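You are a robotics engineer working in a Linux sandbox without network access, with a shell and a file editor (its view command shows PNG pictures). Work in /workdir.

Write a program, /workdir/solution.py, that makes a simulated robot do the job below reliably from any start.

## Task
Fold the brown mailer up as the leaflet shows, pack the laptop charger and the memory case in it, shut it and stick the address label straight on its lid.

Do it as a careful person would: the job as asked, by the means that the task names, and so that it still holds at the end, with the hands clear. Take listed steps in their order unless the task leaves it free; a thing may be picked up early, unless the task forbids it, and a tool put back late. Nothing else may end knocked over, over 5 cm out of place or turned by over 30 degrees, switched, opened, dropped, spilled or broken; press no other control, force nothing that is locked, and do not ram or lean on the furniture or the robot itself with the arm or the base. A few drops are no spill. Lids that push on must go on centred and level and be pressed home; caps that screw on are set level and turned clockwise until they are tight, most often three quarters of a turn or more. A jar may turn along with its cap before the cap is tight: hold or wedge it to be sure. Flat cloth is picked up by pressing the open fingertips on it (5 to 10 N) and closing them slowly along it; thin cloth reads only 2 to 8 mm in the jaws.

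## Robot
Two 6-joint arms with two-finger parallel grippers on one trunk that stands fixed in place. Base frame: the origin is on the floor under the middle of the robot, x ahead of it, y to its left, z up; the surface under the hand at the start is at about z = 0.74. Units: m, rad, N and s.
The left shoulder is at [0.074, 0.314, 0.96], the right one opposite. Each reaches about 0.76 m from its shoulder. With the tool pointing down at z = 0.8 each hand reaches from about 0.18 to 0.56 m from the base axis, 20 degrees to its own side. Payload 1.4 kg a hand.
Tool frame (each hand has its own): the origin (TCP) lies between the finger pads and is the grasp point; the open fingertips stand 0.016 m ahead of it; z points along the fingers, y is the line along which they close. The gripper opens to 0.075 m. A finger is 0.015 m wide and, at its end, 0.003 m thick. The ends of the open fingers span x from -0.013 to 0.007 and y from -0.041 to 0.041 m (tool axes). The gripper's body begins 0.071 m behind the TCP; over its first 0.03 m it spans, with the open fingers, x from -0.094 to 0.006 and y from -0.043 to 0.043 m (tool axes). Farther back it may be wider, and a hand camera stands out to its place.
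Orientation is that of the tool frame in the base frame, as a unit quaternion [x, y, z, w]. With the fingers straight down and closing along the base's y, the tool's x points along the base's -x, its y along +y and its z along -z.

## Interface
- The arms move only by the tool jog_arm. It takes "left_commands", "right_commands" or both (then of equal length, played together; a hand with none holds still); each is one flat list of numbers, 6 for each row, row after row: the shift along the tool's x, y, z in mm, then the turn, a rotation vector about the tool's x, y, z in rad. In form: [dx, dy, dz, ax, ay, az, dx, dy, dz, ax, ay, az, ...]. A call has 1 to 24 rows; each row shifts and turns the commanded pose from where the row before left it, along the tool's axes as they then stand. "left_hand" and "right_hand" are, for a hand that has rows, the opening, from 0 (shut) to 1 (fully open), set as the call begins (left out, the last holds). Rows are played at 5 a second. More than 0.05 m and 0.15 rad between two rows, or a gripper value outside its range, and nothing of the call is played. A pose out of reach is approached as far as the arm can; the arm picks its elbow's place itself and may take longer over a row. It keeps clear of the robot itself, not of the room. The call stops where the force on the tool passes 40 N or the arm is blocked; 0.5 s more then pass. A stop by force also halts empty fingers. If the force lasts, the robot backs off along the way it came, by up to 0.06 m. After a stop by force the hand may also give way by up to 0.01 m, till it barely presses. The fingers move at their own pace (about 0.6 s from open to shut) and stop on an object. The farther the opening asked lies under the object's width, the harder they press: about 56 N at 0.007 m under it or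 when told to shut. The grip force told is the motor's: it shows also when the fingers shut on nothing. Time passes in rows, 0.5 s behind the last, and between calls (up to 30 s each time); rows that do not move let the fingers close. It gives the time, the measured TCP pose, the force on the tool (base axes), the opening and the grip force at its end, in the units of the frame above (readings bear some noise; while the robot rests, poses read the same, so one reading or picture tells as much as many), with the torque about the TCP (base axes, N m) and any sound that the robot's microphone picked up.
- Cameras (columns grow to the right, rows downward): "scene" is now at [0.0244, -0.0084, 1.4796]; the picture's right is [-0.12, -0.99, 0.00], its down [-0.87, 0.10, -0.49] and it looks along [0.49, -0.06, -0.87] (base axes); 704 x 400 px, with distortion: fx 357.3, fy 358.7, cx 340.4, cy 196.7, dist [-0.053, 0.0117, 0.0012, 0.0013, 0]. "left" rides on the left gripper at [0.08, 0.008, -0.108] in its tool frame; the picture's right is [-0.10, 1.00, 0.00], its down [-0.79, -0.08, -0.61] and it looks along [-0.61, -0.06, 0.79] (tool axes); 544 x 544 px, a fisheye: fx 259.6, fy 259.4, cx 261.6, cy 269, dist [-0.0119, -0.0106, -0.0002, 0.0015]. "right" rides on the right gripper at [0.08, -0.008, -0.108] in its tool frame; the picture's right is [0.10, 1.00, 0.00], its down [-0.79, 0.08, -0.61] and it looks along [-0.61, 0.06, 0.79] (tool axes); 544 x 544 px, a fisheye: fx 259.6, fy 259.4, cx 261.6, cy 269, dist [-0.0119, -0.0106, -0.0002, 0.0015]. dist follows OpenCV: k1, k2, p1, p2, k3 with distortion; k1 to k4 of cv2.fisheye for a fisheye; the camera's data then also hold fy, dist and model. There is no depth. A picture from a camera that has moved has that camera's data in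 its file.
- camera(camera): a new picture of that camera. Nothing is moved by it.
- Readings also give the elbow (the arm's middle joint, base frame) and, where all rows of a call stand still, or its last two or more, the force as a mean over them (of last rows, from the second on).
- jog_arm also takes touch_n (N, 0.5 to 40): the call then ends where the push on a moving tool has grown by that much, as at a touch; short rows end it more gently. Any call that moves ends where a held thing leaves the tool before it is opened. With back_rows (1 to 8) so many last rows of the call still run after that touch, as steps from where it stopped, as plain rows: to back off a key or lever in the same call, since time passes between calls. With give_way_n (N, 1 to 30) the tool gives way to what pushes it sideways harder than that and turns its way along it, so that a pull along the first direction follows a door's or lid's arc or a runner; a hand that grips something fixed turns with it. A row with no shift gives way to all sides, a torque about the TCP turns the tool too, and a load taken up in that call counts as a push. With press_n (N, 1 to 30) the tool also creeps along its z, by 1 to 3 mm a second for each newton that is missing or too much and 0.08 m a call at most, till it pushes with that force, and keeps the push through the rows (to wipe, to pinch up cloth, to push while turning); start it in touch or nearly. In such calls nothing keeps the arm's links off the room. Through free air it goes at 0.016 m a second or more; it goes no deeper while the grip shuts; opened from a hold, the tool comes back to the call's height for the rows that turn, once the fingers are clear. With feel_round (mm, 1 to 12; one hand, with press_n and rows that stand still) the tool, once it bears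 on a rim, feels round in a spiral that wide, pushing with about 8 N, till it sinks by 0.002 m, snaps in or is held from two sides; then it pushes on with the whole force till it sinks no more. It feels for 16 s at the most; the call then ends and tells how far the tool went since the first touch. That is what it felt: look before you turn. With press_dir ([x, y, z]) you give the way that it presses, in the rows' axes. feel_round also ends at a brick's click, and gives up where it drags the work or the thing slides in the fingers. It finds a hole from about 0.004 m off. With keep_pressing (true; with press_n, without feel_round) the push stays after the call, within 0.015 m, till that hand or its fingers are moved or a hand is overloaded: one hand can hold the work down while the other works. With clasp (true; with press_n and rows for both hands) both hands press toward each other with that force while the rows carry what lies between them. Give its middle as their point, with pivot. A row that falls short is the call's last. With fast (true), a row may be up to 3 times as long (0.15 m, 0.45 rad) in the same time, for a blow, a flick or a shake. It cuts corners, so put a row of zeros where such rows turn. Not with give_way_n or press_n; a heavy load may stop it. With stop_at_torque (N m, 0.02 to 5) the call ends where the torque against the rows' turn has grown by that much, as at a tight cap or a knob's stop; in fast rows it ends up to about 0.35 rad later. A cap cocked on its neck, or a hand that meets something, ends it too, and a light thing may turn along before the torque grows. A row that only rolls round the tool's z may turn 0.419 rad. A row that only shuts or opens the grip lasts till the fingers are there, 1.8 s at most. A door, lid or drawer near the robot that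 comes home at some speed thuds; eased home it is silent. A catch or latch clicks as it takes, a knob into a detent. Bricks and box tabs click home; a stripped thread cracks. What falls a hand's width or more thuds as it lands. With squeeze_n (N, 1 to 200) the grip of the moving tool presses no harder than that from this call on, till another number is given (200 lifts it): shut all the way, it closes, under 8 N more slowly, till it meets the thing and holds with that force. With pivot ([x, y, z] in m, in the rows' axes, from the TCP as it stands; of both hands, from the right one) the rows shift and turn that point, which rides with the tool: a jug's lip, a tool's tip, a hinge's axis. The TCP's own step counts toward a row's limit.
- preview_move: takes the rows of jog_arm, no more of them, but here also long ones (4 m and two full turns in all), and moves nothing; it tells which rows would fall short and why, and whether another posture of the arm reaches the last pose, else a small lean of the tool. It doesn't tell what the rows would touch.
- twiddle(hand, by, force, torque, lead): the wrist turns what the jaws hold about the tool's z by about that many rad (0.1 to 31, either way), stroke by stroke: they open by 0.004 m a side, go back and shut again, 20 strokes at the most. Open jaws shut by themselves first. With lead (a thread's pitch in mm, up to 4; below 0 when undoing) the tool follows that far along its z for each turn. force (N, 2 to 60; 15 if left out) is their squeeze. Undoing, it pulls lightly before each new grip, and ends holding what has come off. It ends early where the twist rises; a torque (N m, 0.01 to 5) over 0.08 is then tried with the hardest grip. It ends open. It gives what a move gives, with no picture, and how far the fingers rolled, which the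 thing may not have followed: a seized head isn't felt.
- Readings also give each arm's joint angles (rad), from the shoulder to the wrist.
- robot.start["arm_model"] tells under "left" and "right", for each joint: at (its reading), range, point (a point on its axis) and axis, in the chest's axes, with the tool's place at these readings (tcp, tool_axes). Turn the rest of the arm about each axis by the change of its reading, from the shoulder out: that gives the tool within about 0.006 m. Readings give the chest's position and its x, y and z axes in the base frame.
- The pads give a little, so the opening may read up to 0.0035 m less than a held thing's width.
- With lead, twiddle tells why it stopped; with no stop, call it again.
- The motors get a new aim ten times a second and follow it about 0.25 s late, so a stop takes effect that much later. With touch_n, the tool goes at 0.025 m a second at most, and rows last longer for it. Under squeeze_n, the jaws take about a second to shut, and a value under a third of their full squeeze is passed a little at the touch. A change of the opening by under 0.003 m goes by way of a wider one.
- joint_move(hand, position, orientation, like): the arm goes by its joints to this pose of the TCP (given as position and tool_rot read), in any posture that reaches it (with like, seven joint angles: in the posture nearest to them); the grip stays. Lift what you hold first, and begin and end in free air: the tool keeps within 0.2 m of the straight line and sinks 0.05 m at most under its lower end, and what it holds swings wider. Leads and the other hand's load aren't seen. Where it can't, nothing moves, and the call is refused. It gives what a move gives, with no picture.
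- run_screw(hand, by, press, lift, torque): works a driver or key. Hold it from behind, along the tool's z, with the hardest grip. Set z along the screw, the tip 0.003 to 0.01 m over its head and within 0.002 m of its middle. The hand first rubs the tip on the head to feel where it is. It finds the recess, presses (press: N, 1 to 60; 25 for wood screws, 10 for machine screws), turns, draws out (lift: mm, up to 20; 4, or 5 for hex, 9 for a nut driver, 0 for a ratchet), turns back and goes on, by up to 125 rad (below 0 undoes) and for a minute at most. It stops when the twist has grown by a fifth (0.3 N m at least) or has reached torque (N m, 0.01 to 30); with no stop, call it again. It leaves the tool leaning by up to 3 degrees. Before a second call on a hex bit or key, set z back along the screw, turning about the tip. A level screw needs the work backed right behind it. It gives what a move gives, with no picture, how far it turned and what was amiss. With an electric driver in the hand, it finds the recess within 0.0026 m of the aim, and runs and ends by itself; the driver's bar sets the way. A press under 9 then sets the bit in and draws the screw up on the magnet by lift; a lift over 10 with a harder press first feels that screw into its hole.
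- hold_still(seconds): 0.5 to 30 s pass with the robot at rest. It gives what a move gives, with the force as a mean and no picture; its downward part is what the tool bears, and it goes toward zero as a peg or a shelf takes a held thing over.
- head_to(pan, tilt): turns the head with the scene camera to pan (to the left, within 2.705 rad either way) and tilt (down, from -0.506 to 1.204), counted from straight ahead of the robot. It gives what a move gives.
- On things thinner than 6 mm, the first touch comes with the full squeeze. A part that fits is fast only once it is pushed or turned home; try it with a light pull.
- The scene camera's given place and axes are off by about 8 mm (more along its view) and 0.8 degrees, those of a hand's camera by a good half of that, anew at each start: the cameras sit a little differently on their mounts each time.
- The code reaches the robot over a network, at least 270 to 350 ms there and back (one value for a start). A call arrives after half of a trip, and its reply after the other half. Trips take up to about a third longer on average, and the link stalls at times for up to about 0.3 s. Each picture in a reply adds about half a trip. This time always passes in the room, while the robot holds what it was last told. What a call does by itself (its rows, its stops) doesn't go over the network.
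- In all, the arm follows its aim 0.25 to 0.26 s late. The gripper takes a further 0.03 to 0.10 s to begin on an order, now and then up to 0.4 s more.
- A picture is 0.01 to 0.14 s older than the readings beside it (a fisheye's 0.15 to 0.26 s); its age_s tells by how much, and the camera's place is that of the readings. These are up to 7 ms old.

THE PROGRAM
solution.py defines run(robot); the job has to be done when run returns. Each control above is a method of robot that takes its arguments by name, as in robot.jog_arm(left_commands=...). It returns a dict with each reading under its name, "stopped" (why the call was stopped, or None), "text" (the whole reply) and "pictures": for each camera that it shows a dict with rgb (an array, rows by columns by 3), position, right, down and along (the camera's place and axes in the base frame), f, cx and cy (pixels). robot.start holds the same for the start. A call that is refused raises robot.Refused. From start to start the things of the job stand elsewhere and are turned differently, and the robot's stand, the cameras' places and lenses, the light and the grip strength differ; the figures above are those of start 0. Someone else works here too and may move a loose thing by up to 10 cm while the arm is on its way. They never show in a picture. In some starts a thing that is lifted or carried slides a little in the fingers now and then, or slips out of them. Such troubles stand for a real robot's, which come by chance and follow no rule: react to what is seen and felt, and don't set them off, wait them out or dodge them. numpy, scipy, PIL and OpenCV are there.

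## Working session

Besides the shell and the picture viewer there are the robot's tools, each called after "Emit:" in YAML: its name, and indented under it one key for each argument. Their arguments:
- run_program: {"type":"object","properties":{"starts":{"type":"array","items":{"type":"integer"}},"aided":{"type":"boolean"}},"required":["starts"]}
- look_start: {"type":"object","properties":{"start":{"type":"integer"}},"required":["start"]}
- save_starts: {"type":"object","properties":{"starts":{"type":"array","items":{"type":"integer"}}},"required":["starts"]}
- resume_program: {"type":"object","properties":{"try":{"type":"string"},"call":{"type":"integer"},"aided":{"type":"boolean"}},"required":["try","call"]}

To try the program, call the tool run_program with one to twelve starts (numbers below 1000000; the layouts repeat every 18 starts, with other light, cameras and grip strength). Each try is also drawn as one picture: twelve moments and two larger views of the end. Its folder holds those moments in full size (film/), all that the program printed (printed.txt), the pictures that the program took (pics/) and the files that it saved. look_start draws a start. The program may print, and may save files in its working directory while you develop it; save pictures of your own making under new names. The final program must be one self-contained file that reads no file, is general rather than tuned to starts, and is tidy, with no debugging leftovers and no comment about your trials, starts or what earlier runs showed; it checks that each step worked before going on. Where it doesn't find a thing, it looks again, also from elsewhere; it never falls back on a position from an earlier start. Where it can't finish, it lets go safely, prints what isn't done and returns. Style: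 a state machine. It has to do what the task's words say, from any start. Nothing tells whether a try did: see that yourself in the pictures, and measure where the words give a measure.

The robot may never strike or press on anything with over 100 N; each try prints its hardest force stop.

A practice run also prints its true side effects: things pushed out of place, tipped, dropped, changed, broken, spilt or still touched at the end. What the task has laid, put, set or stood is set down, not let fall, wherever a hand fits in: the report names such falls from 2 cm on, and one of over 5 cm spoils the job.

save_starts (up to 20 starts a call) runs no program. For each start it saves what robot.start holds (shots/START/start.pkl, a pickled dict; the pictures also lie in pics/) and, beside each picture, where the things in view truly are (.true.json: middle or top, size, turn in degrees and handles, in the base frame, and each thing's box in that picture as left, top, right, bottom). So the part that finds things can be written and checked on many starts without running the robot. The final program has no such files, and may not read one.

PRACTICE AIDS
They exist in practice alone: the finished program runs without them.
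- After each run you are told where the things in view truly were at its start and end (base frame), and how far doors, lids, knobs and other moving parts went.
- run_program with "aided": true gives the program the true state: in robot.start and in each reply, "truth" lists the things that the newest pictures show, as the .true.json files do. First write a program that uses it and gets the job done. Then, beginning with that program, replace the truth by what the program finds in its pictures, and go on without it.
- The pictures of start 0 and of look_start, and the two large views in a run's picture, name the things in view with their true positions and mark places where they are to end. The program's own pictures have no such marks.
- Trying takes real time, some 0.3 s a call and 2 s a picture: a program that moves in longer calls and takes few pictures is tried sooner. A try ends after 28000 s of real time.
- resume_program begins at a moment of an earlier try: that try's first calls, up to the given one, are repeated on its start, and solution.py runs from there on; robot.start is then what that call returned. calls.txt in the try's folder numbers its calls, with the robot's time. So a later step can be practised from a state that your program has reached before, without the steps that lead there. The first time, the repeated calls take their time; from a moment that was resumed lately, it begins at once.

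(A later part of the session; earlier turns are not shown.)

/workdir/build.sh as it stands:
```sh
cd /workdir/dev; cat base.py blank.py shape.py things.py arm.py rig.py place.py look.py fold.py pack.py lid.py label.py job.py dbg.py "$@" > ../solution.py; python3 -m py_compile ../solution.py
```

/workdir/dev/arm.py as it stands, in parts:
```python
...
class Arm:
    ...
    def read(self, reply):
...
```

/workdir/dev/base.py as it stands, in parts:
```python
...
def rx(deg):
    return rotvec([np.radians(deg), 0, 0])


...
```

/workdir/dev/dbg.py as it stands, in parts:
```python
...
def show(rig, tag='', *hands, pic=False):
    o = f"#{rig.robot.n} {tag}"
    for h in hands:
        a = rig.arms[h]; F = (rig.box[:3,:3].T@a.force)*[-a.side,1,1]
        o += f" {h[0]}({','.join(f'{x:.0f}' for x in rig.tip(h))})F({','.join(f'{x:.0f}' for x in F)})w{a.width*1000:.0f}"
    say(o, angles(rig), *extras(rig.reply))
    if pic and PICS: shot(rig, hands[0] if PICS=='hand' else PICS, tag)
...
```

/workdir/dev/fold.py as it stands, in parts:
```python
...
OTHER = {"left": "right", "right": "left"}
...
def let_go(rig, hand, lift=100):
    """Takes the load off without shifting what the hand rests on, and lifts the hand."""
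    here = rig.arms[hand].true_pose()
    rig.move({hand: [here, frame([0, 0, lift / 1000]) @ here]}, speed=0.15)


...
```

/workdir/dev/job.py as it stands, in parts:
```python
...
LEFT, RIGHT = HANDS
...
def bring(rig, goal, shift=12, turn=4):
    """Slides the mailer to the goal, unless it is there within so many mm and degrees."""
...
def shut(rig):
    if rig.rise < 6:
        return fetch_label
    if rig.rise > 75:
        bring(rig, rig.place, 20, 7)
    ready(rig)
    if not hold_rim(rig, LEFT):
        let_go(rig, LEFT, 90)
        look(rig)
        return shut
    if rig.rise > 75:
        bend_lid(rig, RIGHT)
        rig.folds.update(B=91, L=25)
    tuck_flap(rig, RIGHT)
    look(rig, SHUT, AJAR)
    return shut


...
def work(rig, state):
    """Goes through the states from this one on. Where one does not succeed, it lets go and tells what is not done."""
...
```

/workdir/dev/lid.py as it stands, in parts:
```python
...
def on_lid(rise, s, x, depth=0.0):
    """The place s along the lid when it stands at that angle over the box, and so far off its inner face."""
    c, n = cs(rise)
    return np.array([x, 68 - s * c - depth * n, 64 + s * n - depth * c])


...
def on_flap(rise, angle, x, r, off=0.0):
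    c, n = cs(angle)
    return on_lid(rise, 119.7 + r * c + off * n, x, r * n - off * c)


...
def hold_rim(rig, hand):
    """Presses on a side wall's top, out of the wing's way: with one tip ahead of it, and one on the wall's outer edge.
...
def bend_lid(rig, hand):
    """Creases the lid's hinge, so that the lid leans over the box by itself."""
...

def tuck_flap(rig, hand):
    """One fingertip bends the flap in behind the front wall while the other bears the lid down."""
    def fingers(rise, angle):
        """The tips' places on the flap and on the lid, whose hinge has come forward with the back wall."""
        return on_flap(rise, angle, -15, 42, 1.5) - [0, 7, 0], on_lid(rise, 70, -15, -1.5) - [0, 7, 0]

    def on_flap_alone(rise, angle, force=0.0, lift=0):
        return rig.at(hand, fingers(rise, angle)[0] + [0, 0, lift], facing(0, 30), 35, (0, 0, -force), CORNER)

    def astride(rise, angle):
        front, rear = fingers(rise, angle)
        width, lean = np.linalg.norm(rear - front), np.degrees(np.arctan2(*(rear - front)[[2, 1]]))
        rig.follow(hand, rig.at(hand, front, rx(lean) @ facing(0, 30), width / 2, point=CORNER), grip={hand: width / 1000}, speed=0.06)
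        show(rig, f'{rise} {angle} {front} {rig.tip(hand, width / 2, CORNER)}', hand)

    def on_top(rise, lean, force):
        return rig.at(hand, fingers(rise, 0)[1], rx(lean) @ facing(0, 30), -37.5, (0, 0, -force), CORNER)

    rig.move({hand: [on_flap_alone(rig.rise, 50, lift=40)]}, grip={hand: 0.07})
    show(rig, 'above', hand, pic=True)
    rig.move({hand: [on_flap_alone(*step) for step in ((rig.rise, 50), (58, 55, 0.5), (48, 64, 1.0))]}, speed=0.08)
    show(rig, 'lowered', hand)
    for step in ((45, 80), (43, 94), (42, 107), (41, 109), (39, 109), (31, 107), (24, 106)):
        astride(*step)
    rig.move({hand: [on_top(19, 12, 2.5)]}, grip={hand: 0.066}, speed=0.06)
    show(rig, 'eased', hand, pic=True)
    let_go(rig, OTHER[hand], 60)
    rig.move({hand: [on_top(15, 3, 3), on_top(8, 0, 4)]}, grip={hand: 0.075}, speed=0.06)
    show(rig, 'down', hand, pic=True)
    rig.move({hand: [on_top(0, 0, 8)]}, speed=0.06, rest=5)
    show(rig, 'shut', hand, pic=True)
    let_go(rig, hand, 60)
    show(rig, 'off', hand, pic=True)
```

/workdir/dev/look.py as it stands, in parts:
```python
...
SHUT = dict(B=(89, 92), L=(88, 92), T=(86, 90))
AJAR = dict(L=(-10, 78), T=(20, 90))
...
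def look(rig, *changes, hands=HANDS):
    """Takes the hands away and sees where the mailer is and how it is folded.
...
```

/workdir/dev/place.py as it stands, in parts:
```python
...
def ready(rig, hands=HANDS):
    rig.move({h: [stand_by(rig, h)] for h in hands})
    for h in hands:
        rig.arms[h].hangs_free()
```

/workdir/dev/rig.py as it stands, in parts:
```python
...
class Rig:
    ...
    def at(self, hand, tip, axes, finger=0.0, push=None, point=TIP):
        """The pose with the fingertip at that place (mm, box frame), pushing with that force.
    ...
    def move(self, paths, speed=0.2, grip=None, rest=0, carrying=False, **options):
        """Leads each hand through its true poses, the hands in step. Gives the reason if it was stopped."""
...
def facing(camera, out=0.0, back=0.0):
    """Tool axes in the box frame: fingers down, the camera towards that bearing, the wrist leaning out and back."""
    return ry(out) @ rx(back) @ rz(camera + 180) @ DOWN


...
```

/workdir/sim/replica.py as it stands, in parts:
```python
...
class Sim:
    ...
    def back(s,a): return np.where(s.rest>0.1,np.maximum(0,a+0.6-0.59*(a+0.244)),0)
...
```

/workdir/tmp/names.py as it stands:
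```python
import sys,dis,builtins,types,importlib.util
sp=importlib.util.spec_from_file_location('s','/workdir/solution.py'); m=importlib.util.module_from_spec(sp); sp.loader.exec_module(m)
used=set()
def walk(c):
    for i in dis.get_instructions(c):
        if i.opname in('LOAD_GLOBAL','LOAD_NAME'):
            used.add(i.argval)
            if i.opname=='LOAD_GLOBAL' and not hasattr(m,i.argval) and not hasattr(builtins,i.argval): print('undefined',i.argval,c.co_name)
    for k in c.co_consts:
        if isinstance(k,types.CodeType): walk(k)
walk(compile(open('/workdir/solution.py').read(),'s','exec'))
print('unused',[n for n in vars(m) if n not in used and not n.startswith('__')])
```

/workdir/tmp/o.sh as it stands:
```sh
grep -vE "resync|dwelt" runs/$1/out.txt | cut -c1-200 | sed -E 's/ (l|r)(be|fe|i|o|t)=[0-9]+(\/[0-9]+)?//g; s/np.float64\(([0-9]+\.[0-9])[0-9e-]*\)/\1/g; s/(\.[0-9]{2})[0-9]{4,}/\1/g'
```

```bash
cd /workdir; tmp/o.sh 072_start14 | sed -E 's/ F=8[0-9]//; s/ rw=9[0-9]//; s/ B=91 L=91 T=88 lw=94//'
```

```text
resumed 466 1154.3 1154.7 0.00
MARK shut2 466 t 1154.3 01:49:22
#469 rim [ 97.1 -22.2  78.4] l(94,-22,82)F(1,-0,1)w70 B=84 L=-5 T=51 lw=94 |363,22,-89
#470 rim [ 97.4 -21.4  71.1] l(95,-21,75)F(-0,0,1)w70 B=84 L=-5 T=51 lw=94 |363,22,-89
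#471 rim [ 95.7 -21.4  65.9] l(93,-21,70)F(2,-2,4)w70 B=84 L=-5 T=51 lw=94 |363,22,-89
#472 rim held [ 95.3 -57.6  63.3] [102.5  11.9  60.2] l(96,-22,66)F(2,0,15)w70 B=84 L=-5 T=51 lw=94 |363,22,-89
#474 behind r(-7,118,150)F(-2,4,1)w0 B=84 L=-5 T=51 lw=94 |363,22,-89
#476 lid 70 r(-7,48,167)F(-2,7,1)w0 l(97,-24,65)F(3,0,17)w70 B=86 L=15 T=51 lw=94 |363,22,-89
#477 lid bent r(-12,-11,123)F(-1,4,2)w0 l(97,-26,62)F(1,1,15)w70 B=86 L=51 T=50 lw=94 |360,21,-89
#479 lid done r(-6,60,233)F(1,-1,-1)w0 B=91 L=25 T=50 lw=94 |360,21,-89
#481 above r(-17,2,224)F(-3,5,1)w70 B=91 L=25 T=50 lw=94 |360,21,-89
#483 lowered r(-18,-27,145)F(3,-3,1)w70 B=91 L=43 T=62 lw=94 |360,21,-89
#484 45 80 [-15.  -58.9 125.8] [-13.2 -64.  128.7] r(-18,-28,125)F(2,-5,0)w73 B=91 L=47 T=71 lw=94 |360,21,-89
#485 43 94 [-15.  -54.1 113.9] [-13.8 -62.4 112.9] r(-18,-30,114)F(-2,0,3)w65 B=91 L=54 T=80 lw=94 |360,21,-89
#486 42 107 [-15.  -47.1 106.7] [-13.7 -56.8 104.7] r(-18,-28,109)F(-1,-2,2)w57 B=91 L=56 T=94 lw=94 |360,21,-89
#487 41 109 [-15.  -46.5 104.2] [-13.7 -50.5 103. ] r(-18,-23,108)F(-1,-3,2)w56 B=91 L=56 T=105 lw=94 |361,21,-89
#488 39 109 [-15.  -47.8 100.4] [-13.6 -47.8 100.8] r(-18,-20,108)F(-1,-0,2)w56 B=91 L=56 T=111 lw=94 |361,21,-89
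#489 31 107 [-15.  -53.2  85.3] [-15.1 -49.4  85.2] r(-20,-23,96)F(-3,-0,1)w58 B=91 L=62 T=113 lw=94 |361,21,-89
#490 24 106 [-15.  -55.7  71.3] [-17.6 -49.7  73.5] r(-21,-24,88)F(-1,-0,-1)w58 B=91 L=61 T=115 lw=94 |362,21,-89
#491 eased r(-22,-32,89)F(3,-2,3)w66 B=91 L=61 T=103 lw=94 |361,21,-89
#494 down r(-20,-41,78)F(2,-4,4)w75 B=91 L=79 T=64 lw=94 |362,21,-89
#496 shut r(-20,-42,72)F(1,-1,9)w75 B=91 L=84 T=44 lw=94 |362,21,-89
#498 off r(-17,-43,133)F(0,0,-2)w75 B=91 L=50 T=57 lw=94 |362,21,-89
#501 look q0.99 |363,22,-89 err-0,1,0.2 B=92 L=49 T=84 lw=94/94 rw=89
MARK shut3 501 t 1206.2 01:51:17
#504 rim [ 97.2 -21.6  77.7] l(94,-21,82)F(-0,-0,0)w70 B=91 L=49 T=57 lw=94 |362,21,-89
#505 rim [ 96.8 -21.6  71.7] l(94,-21,76)F(-0,-1,0)w70 B=91 L=49 T=57 lw=94 |362,21,-89
#506 rim [ 95.9 -20.3  66.3] l(93,-20,70)F(0,-1,5)w70 B=91 L=49 T=57 lw=94 |362,21,-89
#507 rim held [ 97.5 -58.3  63. ] [105.3  11.2  59.5] l(99,-23,65)F(1,-1,17)w70 B=91 L=49 T=57 lw=94 |362,21,-89
#509 above r(-22,-41,174)F(2,-2,1)w70 B=91 L=49 T=57 lw=94 |362,21,-89
#511 lowered r(-20,-28,140)F(-4,5,1)w70 B=91 L=49 T=57 lw=94 |362,21,-89
#512 45 80 [-15.  -58.9 125.8] [-15.4 -63.1 129.1] r(-20,-27,126)F(3,-6,0)w70 B=91 L=51 T=63 lw=94 |362,21,-89
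#513 43 94 [-15.  -54.1 113.9] [-15.5 -56.2 114.1] r(-20,-24,116)F(-1,1,0)w65 B=91 L=64 T=65 lw=94 |362,21,-89
#514 42 107 [-15.  -47.1 106.7] [-15.6 -52.6 106.3] r(-20,-24,111)F(0,-1,1)w57 B=91 L=69 T=64 lw=94 |362,21,-89
#515 41 109 [-15.  -46.5 104.2] [-14.7 -49.6 104.1] r(-19,-22,110)F(-2,-1,2)w57 B=91 L=71 T=64 lw=94 |365,22,-87
#516 39 109 [-15.  -47.8 100.4] [-15.1 -50.4 100.3] r(-19,-23,107)F(-1,-0,3)w57 B=91 L=73 T=64 lw=94 |365,22,-87
#517 31 107 [-15.  -53.2  85.3] [-15.6 -50.4  86.2] r(-20,-24,97)F(-5,1,0)w58 B=90 L=80 T=63 lw=94 |369,24,-85
#518 24 106 [-15.  -55.7  71.3] [-22.6 -52.2  79.1] r(-27,-27,93)F(-1,-1,3)w58 B=90 L=83 T=52 lw=94 |369,24,-84
#519 eased r(-19,-45,78)F(1,-2,2)w66 B=91 L=77 T=57 lw=94 |369,24,-84
#522 down r(-20,-47,77)F(-1,-1,4)w74 B=91 L=83 T=53 lw=94 |369,24,-85
#524 shut r(-19,-47,72)F(3,-2,12)w74 B=91 L=86 T=34 lw=94 |369,24,-85
#526 off r(-19,-48,131)F(0,1,-1)w75 B=91 L=53 T=52 lw=94 |369,24,-85
#529 look q1.00 |370,25,-85 err-1,1,0.3 B=91 L=56 T=87 lw=88/94
MARK shut4 529 t 1249.3 01:52:31
#532 rim [ 97.  -21.6  78.7] l(94,-21,83)F(-0,1,1)w70 B=91 L=53 T=52 lw=94 |369,24,-85
#533 rim [ 97.7 -22.7  72.1] l(95,-22,76)F(-1,-1,1)w70 B=91 L=53 T=52 lw=94 |369,24,-85
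#534 rim [ 95.8 -20.7  66. ] l(93,-20,70)F(1,-1,4)w70 B=91 L=52 T=52 lw=94 |369,24,-84
#535 rim held [ 93.9 -57.   63.2] [101.9  12.5  61.5] l(95,-22,66)F(2,2,16)w69 B=91 L=52 T=52 lw=94 |369,24,-84
#537 above r(-20,-43,163)F(2,-5,-2)w70 B=91 L=52 T=52 lw=94 |369,24,-84
#539 lowered r(-18,-27,143)F(-1,3,1)w70 B=91 L=53 T=55 lw=94 |369,24,-84
#540 45 80 [-15.  -58.9 125.8] [-14.6 -60.4 127.9] r(-19,-24,124)F(4,-6,-1)w73 B=91 L=54 T=57 lw=94 |369,24,-84
#541 43 94 [-15.  -54.1 113.9] [-16.6 -57.6 114.5] r(-21,-25,116)F(-3,6,1)w65 B=90 L=64 T=62 lw=94 |369,24,-84
#542 42 107 [-15.  -47.1 106.7] [-14.5 -51.9 106.5] r(-19,-24,111)F(-1,-1,2)w58 B=90 L=70 T=62 lw=94 |369,24,-84
#543 41 109 [-15.  -46.5 104.2] [-15.  -51.7 103.8] r(-19,-24,109)F(0,-2,2)w56 B=90 L=72 T=62 lw=94 |370,24,-84
#544 39 109 [-15.  -47.8 100.4] [-14.7 -52.2  99.5] r(-19,-25,106)F(1,-4,2)w56 B=90 L=74 T=62 lw=94 |370,24,-84
#545 31 107 [-15.  -53.2  85.3] [-15.5 -54.3  84.5] r(-20,-27,95)F(-1,-2,3)w58 B=90 L=82 T=60 lw=94 |371,25,-84
#546 24 106 [-15.  -55.7  71.3] [-24.5 -55.2  80.1] r(-29,-30,94)F(-3,-0,3)w58 B=90 L=84 T=51 lw=94 |371,25,-84
#547 eased r(-12,-49,74)F(1,-2,-1)w66 B=90 L=84 T=50 lw=94 |371,25,-84
#550 down r(-16,-48,77)F(3,-6,4)w75 B=90 L=84 T=50 lw=94 |371,25,-84
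#552 shut r(-16,-48,72)F(2,-3,11)w74 B=90 L=87 T=32 lw=94 |371,25,-84
#554 off r(-15,-47,133)F(-0,-1,-1)w75 B=90 L=54 T=52 lw=94 |371,25,-84
#557 look q0.99 |371,25,-84 err0,0,0.0 B=89 L=53 T=66 lw=86/94
MARK shut5 557 t 1294.1 01:53:50
#560 rim [ 95.5 -21.5  78. ] l(93,-21,82)F(1,0,2)w70 B=90 L=54 T=52 lw=94 |371,25,-84
#561 rim [ 98.  -20.4  71.6] l(95,-20,76)F(-1,-1,0)w70 B=90 L=54 T=52 lw=94 |371,25,-84
#562 rim [ 95.4 -21.3  66. ] l(93,-21,70)F(1,-1,4)w70 B=90 L=54 T=52 lw=94 |371,24,-84
#563 rim held [ 93.5 -56.6  62.8] [101.1  13.   60.8] l(95,-21,66)F(5,-0,18)w70 B=90 L=54 T=52 lw=94 |371,24,-84
#565 above r(-19,-42,173)F(4,-6,-2)w70 B=90 L=54 T=52 lw=94 |371,24,-84
#567 lowered r(-16,-27,142)F(-1,2,-0)w70 B=90 L=54 T=52 lw=94 |371,24,-84
#568 45 80 [-15.  -58.9 125.8] [-14.2 -61.5 128. ] r(-19,-25,125)F(2,-5,-0)w73 B=90 L=55 T=57 lw=94 |371,24,-84
#569 43 94 [-15.  -54.1 113.9] [-18.1 -54.9 114.5] r(-22,-22,116)F(-0,2,2)w65 B=89 L=65 T=62 lw=94 |371,24,-84
#570 42 107 [-15.  -47.1 106.7] [-15.7 -50.9 107.1] r(-20,-23,112)F(-1,2,1)w58 B=89 L=71 T=62 lw=94 |371,24,-84
#571 41 109 [-15.  -46.5 104.2] [-15.1 -49.6 104.4] r(-20,-22,110)F(-1,-1,1)w56 B=89 L=72 T=62 lw=94 |374,24,-82
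#572 39 109 [-15.  -47.8 100.4] [-14.  -50.5  99.5] r(-18,-23,106)F(-0,-1,1)w56 B=89 L=75 T=62 lw=94 |374,24,-82
#573 31 107 [-15.  -53.2  85.3] [-15.8 -53.3  85.1] r(-20,-27,96)F(-0,-1,1)w57 B=89 L=82 T=60 lw=94 |374,24,-82
#574 24 106 [-15.  -55.7  71.3] [-22.6 -53.9  78.7] r(-27,-28,93)F(-0,-3,4)w57 B=89 L=84 T=49 lw=94 |375,24,-82
#575 eased r(-18,-46,78)F(3,-3,2)w66 B=89 L=79 T=56 lw=94 |375,24,-82
#578 down r(-17,-47,77)F(3,-6,4)w75 B=89 L=84 T=52 lw=94 |375,24,-82
#580 shut r(-18,-48,72)F(3,-3,10)w75 B=89 L=87 T=31 lw=94 |375,24,-82
#582 off r(-17,-48,134)F(0,-0,0)w75 B=89 L=54 T=51 lw=94 |375,24,-82
#585 look q0.99 |375,24,-82 err-0,0,0.3 B=89 L=56 T=80 lw=85/94
MARK shut6 585 t 1338.0 01:55:14
#588 rim [ 99.1 -22.2  78.7] l(96,-22,83)F(-1,0,1)w70 B=89 L=54 T=51 lw=94 |375,24,-82
#589 rim [ 97.5 -22.5  72.7] l(95,-22,77)F(1,1,1)w70 B=89 L=54 T=51 lw=94 |375,24,-82
#590 rim [ 95.4 -22.1  65.9] l(93,-22,70)F(2,-1,3)w70 B=89 L=54 T=51 lw=94 |375,24,-82
#591 rim held [ 95.7 -57.1  63.4] [103.3  12.5  61.5] l(97,-22,67)F(-2,1,15)w70 B=89 L=54 T=51 lw=94 |375,24,-82
#593 above r(-19,-44,168)F(3,-4,-1)w70 B=89 L=54 T=51 lw=94 |375,24,-82
#595 lowered r(-17,-27,142)F(-1,3,1)w70 B=89 L=54 T=51 lw=94 |375,24,-82
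#596 45 80 [-15.  -58.9 125.8] [-15.1 -61.3 128.7] r(-20,-25,125)F(1,-4,0)w70 B=89 L=55 T=56 lw=94 |375,24,-82
#597 43 94 [-15.  -54.1 113.9] [-15.9 -55.8 113.7] r(-20,-23,115)F(-3,4,1)w65 B=89 L=66 T=62 lw=94 |375,24,-82
#598 42 107 [-15.  -47.1 106.7] [-14.5 -51.1 106.6] r(-19,-23,111)F(-2,3,1)w57 B=89 L=72 T=62 lw=94 |375,24,-82
#599 41 109 [-15.  -46.5 104.2] [-14.5 -49.9 103.2] r(-19,-22,109)F(-1,-2,1)w56 B=89 L=74 T=62 lw=94 |376,24,-81
#600 39 109 [-15.  -47.8 100.4] [-15.9 -50.6 100.7] r(-20,-23,107)F(0,-1,1)w56 B=89 L=75 T=62 lw=94 |376,24,-81
#601 31 107 [-15.  -53.2  85.3] [-16.4 -52.7  86.3] r(-21,-26,97)F(0,-2,1)w58 B=88 L=82 T=60 lw=94 |377,25,-80
#602 24 106 [-15.  -55.7  71.3] [-21.7 -52.1  79.7] r(-26,-27,94)F(-1,0,4)w58 B=88 L=85 T=48 lw=94 |379,25,-79
#603 eased r(-18,-45,79)F(2,-4,-0)w66 B=89 L=79 T=56 lw=94 |379,25,-79
#606 down r(-17,-47,78)F(3,-4,4)w75 B=89 L=84 T=51 lw=94 |379,25,-79
#608 shut r(-18,-48,72)F(1,-2,10)w75 B=89 L=88 T=31 lw=94 |380,25,-79
#610 off r(-16,-46,135)F(0,-1,-2)w75 B=89 L=55 T=50 lw=94 |379,25,-79
#613 look q0.99 |380,25,-79 err-0,1,0.2 B=89 L=55 T=79 lw=84/94!
MARK shut7 613 t 1381.9 01:56:38
#616 rim [ 98.7 -22.1  78.3] l(96,-22,82)F(1,1,1)w70 B=89 L=55 T=50 lw=94 |379,25,-79
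#617 rim [ 97.  -22.1  71.8] l(94,-22,76)F(1,-0,1)w70 B=89 L=55 T=50 lw=94 |379,25,-79
#618 rim [ 95.6 -21.5  66.1] l(93,-21,70)F(1,-1,3)w70 B=89 L=55 T=50 lw=94 |379,25,-79
#619 rim held [ 96.6 -57.3  62.7] [103.7  12.3  61.3] l(97,-22,66)F(1,-1,16)w70 B=89 L=55 T=50 lw=94 |379,25,-79
#621 above r(-19,-42,170)F(3,-5,-2)w70 B=89 L=55 T=50 lw=94 |379,25,-79
#623 lowered r(-17,-27,143)F(-3,7,0)w70 B=89 L=55 T=50 lw=94 |379,25,-79
#624 45 80 [-15.  -58.9 125.8] [-14.4 -61.8 127.5] r(-19,-26,124)F(3,-7,-0)w73 B=89 L=56 T=55 lw=94 |380,25,-79
#625 43 94 [-15.  -54.1 113.9] [-17.6 -55.7 114.5] r(-22,-23,116)F(-2,4,1)w65 B=88 L=66 T=61 lw=94 |380,25,-79
#626 42 107 [-15.  -47.1 106.7] [-14.4 -50.5 107. ] r(-19,-22,112)F(-2,2,1)w57 B=88 L=72 T=61 lw=94 |380,25,-79
#627 41 109 [-15.  -46.5 104.2] [-15.3 -50.6 103. ] r(-20,-23,109)F(-0,1,2)w57 B=88 L=74 T=61 lw=94 |380,25,-79
#628 39 109 [-15.  -47.8 100.4] [-14.9 -51.4  99.4] r(-19,-24,106)F(-2,1,2)w57 B=88 L=76 T=61 lw=94 |380,25,-79
#629 31 107 [-15.  -53.2  85.3] [-15.7 -54.4  86. ] r(-20,-27,96)F(-1,0,1)w57 B=88 L=82 T=59 lw=94 |380,25,-79
#630 24 106 [-15.  -55.7  71.3] [-22.4 -53.8  79. ] r(-27,-28,93)F(-1,-3,3)w58 B=88 L=86 T=46 lw=94 |381,26,-78
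#631 eased r(-19,-46,77)F(-1,2,0)w66 B=88 L=81 T=55 lw=94 |381,26,-78
#634 down r(-18,-47,77)F(2,-4,3)w75 B=88 L=85 T=50 lw=94 |381,26,-78
#636 shut r(-18,-47,72)F(1,-2,11)w75 B=88 L=88 T=27 lw=94 |381,26,-78
#638 off r(-18,-48,132)F(-1,0,-2)w75 B=88 L=55 T=48 lw=94 |381,26,-78
#641 look q0.99 |382,26,-78 err0,1,0.2 B=89 L=55 T=41 lw=84/94!
Trouble: Traceback (most recent call last):
  File "solution.py", line 2094, in work
    raise Trouble(f"{STATES[state][1]} does not succeed")
<run_path>.Trouble: shutting the lid does not succeed

MISS left 1 11 [-24.2  -3.4  84.   85.6  91.7 -25.2]
MISS right 1 13 [-22.2  -3.5  85.3  85.6  93.1 -21.6]
```

```bash
cd /workdir; python3 - <<'E'
def sub(path, old, new, n=1):
    s=open(path).read(); assert s.count(old)>=1, (path, old); open(path,'w').write(s.replace(old,new) if n==0 else s.replace(old,new,n))
sub('dev/lid.py','''    def fingers(rise, angle):''','''    def fingers(rise, angle, r=42):''')
sub('dev/lid.py','return on_flap(rise, angle, -15, 42, 1.5)','return on_flap(rise, angle, -15, r, 1.5)')
sub('dev/lid.py','''    def astride(rise, angle):
        front, rear = fingers(rise, angle)''','''    def astride(rise, angle, r=42):
        front, rear = fingers(rise, angle, r)''')
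sub('dev/lid.py','''(31, 107), (24, 106)):
        astride(*step)
    rig.move({hand: [on_top(19, 12, 2.5)]}, grip={hand: 0.066}, speed=0.06)
    show(rig, 'eased', hand, pic=True)
    let_go(rig, OTHER[hand], 60)
    rig.move({hand: [on_top(15, 3, 3), on_top(8, 0, 4)]}, grip={hand: 0.075}, speed=0.06)
''','''(31, 106), (25, 105), (20, 104, 33), (16, 102, 25)):
        astride(*step)
    rig.move({hand: [on_top(14, 6, 5.5, 64)]}, grip={hand: 0.064}, speed=0.06)
    show(rig, 'eased', hand, pic=True)
    let_go(rig, OTHER[hand], 60)
    rig.move({hand: [on_top(8, 0, 6)]}, grip={hand: 0.075}, speed=0.06)
''')
sub('dev/lid.py','''    def on_top(rise, lean, force):
        return rig.at(hand, fingers(rise, 0)[1], rx(lean) @ facing(0, 30), -37.5,''','''    def on_top(rise, lean, force, width=75):
        return rig.at(hand, fingers(rise, 0)[1], rx(lean) @ facing(0, 30), -width / 2,''')
sub('dev/lid.py','on_top(0, 0, 8)','on_top(0, 0, 9)')
sub('dev/lid.py','''def tuck_flap(rig, hand):''','''def raise_lid(rig, hand):
    """A lid that leans too far gives way before its flap bends. A finger under the flap bends its hinge back."""
    def pose(rise, off=-10, x=55, force=0.0):
        return rig.at(hand, on_flap(rise, 48, x, 22, off) - [0, 5, 0], facing(0, 60), push=force * (on_lid(rise, 0, 0) - on_lid(rise, 0, 0, 1)))

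    rig.move({hand: [pose(30, -22, 170), pose(30, -22)]}, grip={hand: 0}, speed=0.12)
    show(rig, 'under', hand, pic=True)
    rig.move({hand: [pose(a, force=(a - 40) / 50) for a in (40, 55, 70, 85, 97)]}, speed=0.08)
    show(rig, 'raised', hand, OTHER[hand], pic=True)
    rig.move({hand: [pose(80), pose(60, -15), pose(58, -22, 170)]}, speed=0.12)
    show(rig, 'raised done', hand)


def tuck_flap(rig, hand):''')
sub('dev/job.py','''    if rig.rise > 75:
        bend_lid(rig, RIGHT)
        rig.folds.update(B=91, L=25)
''','''    if not 52 < rig.rise < 80:
        (bend_lid if rig.rise > 52 else raise_lid)(rig, RIGHT)
        rig.folds.update(B=91, L=24)
''')
sub('dev/job.py','''    if rig.rise > 75:
        bring(rig, rig.place, 20, 7)
''','''    if rig.rise > 80:
        bring(rig, rig.place, 20, 7)
''')
E
cat > dev/x.py <<'E'
RESUME = '/workdir/runs/070_start*/cp_shut1.pkl'; PICS = None
def go(rig):
    global PICS
    ready(rig); hold_rim(rig, LEFT); bend_lid(rig, RIGHT)
    def pose(rise, s=80, force=0.0):
        return rig.at(RIGHT, on_lid(rise, s, -10, -6), facing(0, 38, 0), push=force * (on_lid(rise, 0, 0, 1) - on_lid(rise, 0, 0)))
    rig.move({RIGHT: [pose(90, 150), pose(80), pose(50, force=1), pose(25, force=3), pose(6, force=6), pose(50), pose(70,150)]})
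    let_go(rig, LEFT, 60); look(rig, SHUT, AJAR)
    PICS = 'scene'
    work(rig, shut)
E
./build.sh x.py; python3 tmp/names.py
```

```text
unused ['os', 'run']
```

Emit:
resume_program:
  try: "070_start14"
  call: 466
  aided: true

```text
start 14: the program ran to its end; ended at 1514 s after 196 calls; force stops 0; side effects: none; picture: runs/073_start14/film.png
truly, at the start (base frame, m): brown mailer middle [0.348, -0.074, 0.741], turned -61.0 degrees; laptop charger middle [0.4, 0.309, 0.751], turned 65.0 degrees; brown mailer inside top [0.352, -0.072, 0.743], turned -61.0 degrees; memory case middle [0.547, 0.222, 0.748], turned -37.0 degrees; address label middle [0.453, -0.389, 0.815], turned -107.0 degrees; brown mailer left back ear middle [0.368, 0.078, 0.741], turned to 0.0 degrees (shut 90.0, open 0.0); brown mailer left wall top middle [0.267, 0.07, 0.741], turned to 0.0 degrees (shut 90.0, open 0.0); brown mailer left inner wall middle [0.25, 0.1, 0.741], turned to 0.0 degrees (shut 90.0, open 0.0); brown mailer left outer wall middle [0.284, 0.039, 0.741], turned to 0.0 degrees (shut 90.0, open 0.0); brown mailer front wall middle [0.267, -0.119, 0.741], turned to 0.0 degrees (shut 90.0, open 0.0); brown mailer right front ear middle [0.328, -0.226, 0.741], turned to -0.0 degrees (shut 90.0, open 0.0); brown mailer left lid wing middle [0.456, 0.113, 0.741], turned to 0.0 degrees (shut 90.0, open 0.0); brown mailer right outer wall middle [0.412, -0.187, 0.741], turned to 0.0 degrees (shut 90.0, open 0.0); brown mailer left front ear middle [0.208, -0.012, 0.741], turned to -0.0 degrees (shut 90.0, open 0.0); brown mailer back wall middle [0.429, -0.028, 0.741], turned to -0.0 degrees (shut 90.0, open 0.0); brown mailer right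 wall top middle [0.429, -0.218, 0.741], turned to 0.0 degrees (shut 90.0, open 0.0)
truly, at the end (base frame, m): brown mailer middle [0.471, 0.09, 0.741], turned -84.0 degrees; laptop charger middle [0.488, 0.113, 0.754], turned -81.0 degrees; brown mailer inside top [0.475, 0.09, 0.743], turned -84.0 degrees; memory case middle [0.45, 0.061, 0.751], turned -84.0 degrees; address label middle [0.453, -0.389, 0.815], turned -107.0 degrees; red plug middle [0.269, 0.465, 0.745], turned -90.0 degrees; red lead middle [0.42, 0.465, 0.743]; yellow plug middle [0.268, 0.575, 0.746], turned -90.0 degrees; label feeder middle [0.477, -0.397, 0.777], turned -107.0 degrees; yellow lead middle [0.42, 0.575, 0.743]; orange plug middle [0.27, 0.63, 0.744], turned -90.0 degrees; new keyboard middle [0.41, -0.615, 0.751], turned 0.0 degrees; brown mailer left wall top middle [0.461, 0.185, 0.805], turned to 85.2 degrees (shut 90.0, open 0.0); brown mailer left lid wing middle [0.467, 0.175, 0.823], turned to 93.9 degrees (shut 90.0, open 0.0); brown mailer left front ear middle [0.424, 0.18, 0.774], turned to 89.5 degrees (shut 90.0, open 0.0); orange lead middle [0.42, 0.628, 0.743]
truly, parts that move: brown mailer left back ear turns from 90 (shut) to 0 (open) degrees: 0 at the start, 0 to 91 on the way, 89.5 at the end; brown mailer left wall top turns from 90 (shut) to 0 (open) degrees: 0 at the start, 0 to 85.2 on the way, 85.2 at the end; brown mailer left inner wall turns from 90 (shut) to 0 (open) degrees: 0 at the start, 0 to 100.9 on the way, 94.1 at the end; brown mailer left outer wall turns from 90 (shut) to 0 (open) degrees: 0 at the start, 0 to 90.5 on the way, 89.5 at the end; brown mailer front wall turns from 90 (shut) to 0 (open) degrees: 0 at the start, 0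 to 84.2 on the way, 84.1 at the end; brown mailer right front ear turns from 90 (shut) to 0 (open) degrees: -0 at the start, -0 to 89.5 on the way, 89.5 at the end; brown mailer left lid wing turns from 90 (shut) to 0 (open) degrees: 0 at the start, 0 to 130.9 on the way, 93.9 at the end; brown mailer right outer wall turns from 90 (shut) to 0 (open) degrees: 0 at the start, 0 to 89.7 on the way, 89.7 at the end
Stopped: shutting the lid does not succeed. Not done: shutting the lid; taking the label; sticking the label on; rubbing the label down.
```

```bash
cd /workdir; tmp/o.sh 073_start14 | grep -v "rim \[" | sed -E 's/ F=8[0-9]//; s/ lw=9[34] rw=9[0-9]//; s/ B=91 L=91 T=88//; s/\[-15\.[^]]*\] //' | sed -n '6,70p'
```

```text
#476 lid done r(-10,60,232)F(2,-1,-2)w0 B=91 L=25 T=51 |363,21,-89
#480 look q0.92 |362,21,-88 err-1,-1,0.5 B=90 L=37 T=73 lw=95/94 rw=94
MARK shut2 480 t 1186.4 02:01:19
#486 rim held [ 95.5 -56.7  62.8] [104.   12.8  59.8] l(97,-21,65)F(2,0,16)w70 B=91 L=39 T=50 |363,21,-89
#488 above r(-21,-17,206)F(5,-5,-2)w70 B=91 L=39 T=50 |363,21,-89
#490 lowered r(-19,-28,143)F(-2,3,3)w70 B=91 L=48 T=51 |363,21,-89
#491 45 80 [-15.1 -64.8 128.6] r(-20,-29,125)F(4,-6,0)w73 B=91 L=52 T=58 |363,21,-89
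#492 43 94 [-13.2 -57.1 113. ] r(-17,-25,114)F(-3,4,0)w65 B=91 L=63 T=60 |363,21,-89
#493 42 107 [-12.4 -54.6 105. ] r(-17,-26,110)F(-2,-1,1)w57 B=91 L=69 T=58 |364,21,-88
#494 41 109 [-12.1 -51.1 102.2] r(-17,-24,108)F(2,-2,1)w56 B=91 L=70 T=58 |368,22,-86
#495 39 109 [-12.4 -51.8  99.3] r(-17,-24,106)F(2,-3,-1)w56 B=91 L=72 T=58 |368,22,-86
#496 31 106 [-12.7 -52.6  83.3] r(-17,-25,94)F(1,-1,1)w59 B=91 L=79 T=58 |371,24,-84
#497 25 105 [-13.  -54.1  75.6] r(-17,-28,89)F(3,-5,2)w59 B=91 L=83 T=54 |371,24,-84
#498 20 104 [-13.7 -53.7  74.5] r(-18,-28,86)F(6,-7,5)w55 B=91 L=84 T=51 |371,24,-84
#499 16 102 [-15.8 -54.5  73.7] r(-20,-29,83)F(3,-4,3)w53 B=90 L=84 T=49 |372,24,-84
#500 eased r(-18,-38,75)F(1,-1,2)w64 B=90 L=83 T=49 |372,24,-84
#503 down r(-18,-42,74)F(0,1,3)w75 B=90 L=85 T=43 |373,24,-83
#505 shut r(-18,-42,70)F(1,-1,11)w75 B=90 L=88 T=24 |373,24,-83
#507 off r(-18,-42,130)F(0,-1,-2)w75 B=90 L=57 T=42 |373,24,-83
#510 look q0.99 |373,24,-84 err0,0,-0.5 B=90 L=54 T=36 lw=88/94 rw=93
MARK shut3 510 t 1231.6 02:02:54
#516 rim held [ 93.2 -56.   63. ] [100.9  13.5  60.8] l(94,-21,66)F(2,0,16)w70 B=90 L=54 T=42 |373,23,-83
#518 under r(71,-61,86)F(10,-5,2)w0 B=90 L=54 T=42 |374,25,-83 tilt3
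#520 raised r(61,53,188)F(0,2,0)w0 l(97,-21,66)F(3,1,15)w70 B=90 L=-6 T=41 lw=94 rw=88 |375,25,-83 tilt4
#522 raised done r(170,-26,148)F(-3,-4,-0)w0 B=90 L=24 T=41 lw=94 rw=88 |374,24,-83
#523 above r(-20,5,227)F(4,-6,-3)w70 B=90 L=22 T=50 lw=94 rw=88 |374,24,-83
#525 lowered r(-20,-30,144)F(-2,3,2)w70 B=90 L=45 T=61 lw=94 rw=88 |374,24,-83
#526 45 80 [-14.2 -63.4 127.3] r(-19,-27,124)F(3,-5,1)w70 B=90 L=51 T=68 lw=94 rw=88 |374,24,-83
#527 43 94 [-15.8 -58.5 114.4] r(-20,-26,116)F(-3,4,1)w66 B=90 L=61 T=68 lw=94 rw=88 |374,24,-83
#528 42 107 [-16.3 -53.1 105.6] r(-21,-25,110)F(-1,0,2)w58 B=90 L=71 T=55 lw=94 rw=89 |374,24,-83
#529 41 109 [-15.8 -51.8 105.1] r(-20,-24,110)F(-0,-3,2)w56 B=88 L=72 T=55 lw=94 rw=89 |374,24,-83
#530 39 109 [-16.  -53.6  98.7] r(-20,-26,105)F(-2,-1,4)w56 B=88 L=75 T=55 lw=94 rw=89 |374,24,-83
#531 31 106 [-15.5 -55.8  83.6] r(-20,-29,94)F(-2,-3,1)w58 B=87 L=83 T=55 lw=94 rw=89 |374,24,-83
#532 25 105 [-15.3 -55.6  77.9] r(-20,-29,91)F(-0,-4,3)w58 B=87 L=87 T=46 lw=94 rw=89 |374,24,-83
#533 20 104 [-15.  -53.5  75.6] r(-19,-28,87)F(3,-10,6)w55 B=85 L=89 T=37 lw=94 rw=89 |374,24,-83
#534 16 102 [-15.3 -52.6  74.2] r(-19,-28,83)F(1,-6,5)w53 B=85 L=91 T=30 lw=94 rw=89 |374,24,-83
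#535 eased r(-18,-40,74)F(-0,1,2)w64 B=85 L=89 T=40 lw=94 rw=89 |374,24,-83
#538 down r(-18,-43,75)F(0,-2,5)w75 B=85 L=89 T=38 lw=94 rw=89 |375,24,-83
#540 shut r(-18,-44,70)F(2,-1,11)w75 B=85 L=92 T=18 lw=94 rw=89 |375,24,-83
#542 off r(-18,-44,130)F(0,1,-3)w75 B=85 L=62 T=40 lw=94 rw=89 |375,24,-83
#545 look q0.98 |377,24,-84 err0,2,-0.7 B=89 L=88 T=90 lw=82/94! rw=93
MARK shut4 545 t 1289.3 02:04:47
MARK fetch_label1 545 t 1289.3 02:04:47
  addres 454,-392,-107 err[ 0.7 -2.9] -0 z0.815 t0
camera 0 32
#551 look q0.97 |446,30,-74 err0,1,0.3 B=86 L=57 T=39 lw=84/94! rw=94
MARK shut5 551 t 1306.0 02:05:13
#557 rim held [ 93.3 -54.2  62.3] [100.7  15.4  62.5] l(94,-19,67)F(-0,0,14)w70 B=85 L=57 T=48 lw=94 rw=89 |445,30,-74
#559 under r(69,-54,93)F(5,3,0)w0 B=85 L=57 T=48 lw=94 rw=89 |445,31,-74 tilt2
#561 raised r(65,57,186)F(3,8,1)w0 l(96,-20,66)F(0,-0,14)w70 B=85 L=2 T=37 lw=94 rw=86 |446,32,-73 tilt3
#563 raised done r(172,-25,146)F(-2,-3,0)w0 B=85 L=33 T=37 lw=93 rw=86 |446,32,-73
#564 above r(-17,5,227)F(2,-9,-4)w70 B=85 L=28 T=43 lw=93 rw=86 |446,32,-73
#566 lowered r(-17,-29,143)F(-3,8,2)w70 B=85 L=53 T=54 lw=93 rw=88 |446,32,-73
#567 45 80 [-13.4 -64.2 127.6] r(-18,-28,124)F(0,-2,2)w73 B=85 L=56 T=62 lw=93 rw=88 |446,32,-73
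#568 43 94 [-16.2 -54.7 113.7] r(-20,-22,115)F(-2,5,2)w65 B=85 L=69 T=59 lw=93 rw=88 |446,32,-73
#569 42 107 [-14.7 -54.6 105.5] r(-19,-26,110)F(0,-2,2)w57 B=85 L=73 T=60 lw=93 rw=88 |446,32,-73
#570 41 109 [-14.6 -54.8 102. ] r(-19,-27,107)F(1,-1,2)w57 B=85 L=75 T=61 lw=93 rw=88 |446,32,-73
#571 39 109 [-14.  -54.9 100.5] r(-18,-27,107)F(-2,1,0)w57 B=85 L=76 T=61 lw=93 rw=88 |446,32,-73
#572 31 106 [-13.8 -58.2  81.5] r(-18,-31,91)F(-0,-2,1)w58 B=85 L=84 T=61 lw=93 rw=89 |446,32,-73
#573 25 105 [-14.4 -59.3  79.3] r(-19,-33,92)F(-0,0,4)w58 B=85 L=85 T=58 lw=93 rw=89 |447,32,-73
#574 20 104 [-13.7 -57.9  75.8] r(-18,-33,87)F(2,-8,6)w55 B=85 L=86 T=52 lw=93 rw=89 |449,35,-71
#575 16 102 [-13.4 -53.3  74.9] r(-18,-28,84)F(3,-7,7)w53 B=85 L=87 T=49 lw=93 rw=89 |454,39,-68
#576 eased r(-16,-34,74)F(1,-2,2)w64 B=85 L=89 T=43 lw=93 rw=89 |454,39,-68
#579 down r(-16,-37,75)F(1,-2,4)w75 B=85 L=90 T=36 lw=93 rw=89 |454,39,-68
#581 shut r(-17,-38,70)F(1,-1,10)w75 B=85 L=93 T=16 lw=93 rw=89 |454,39,-68
```

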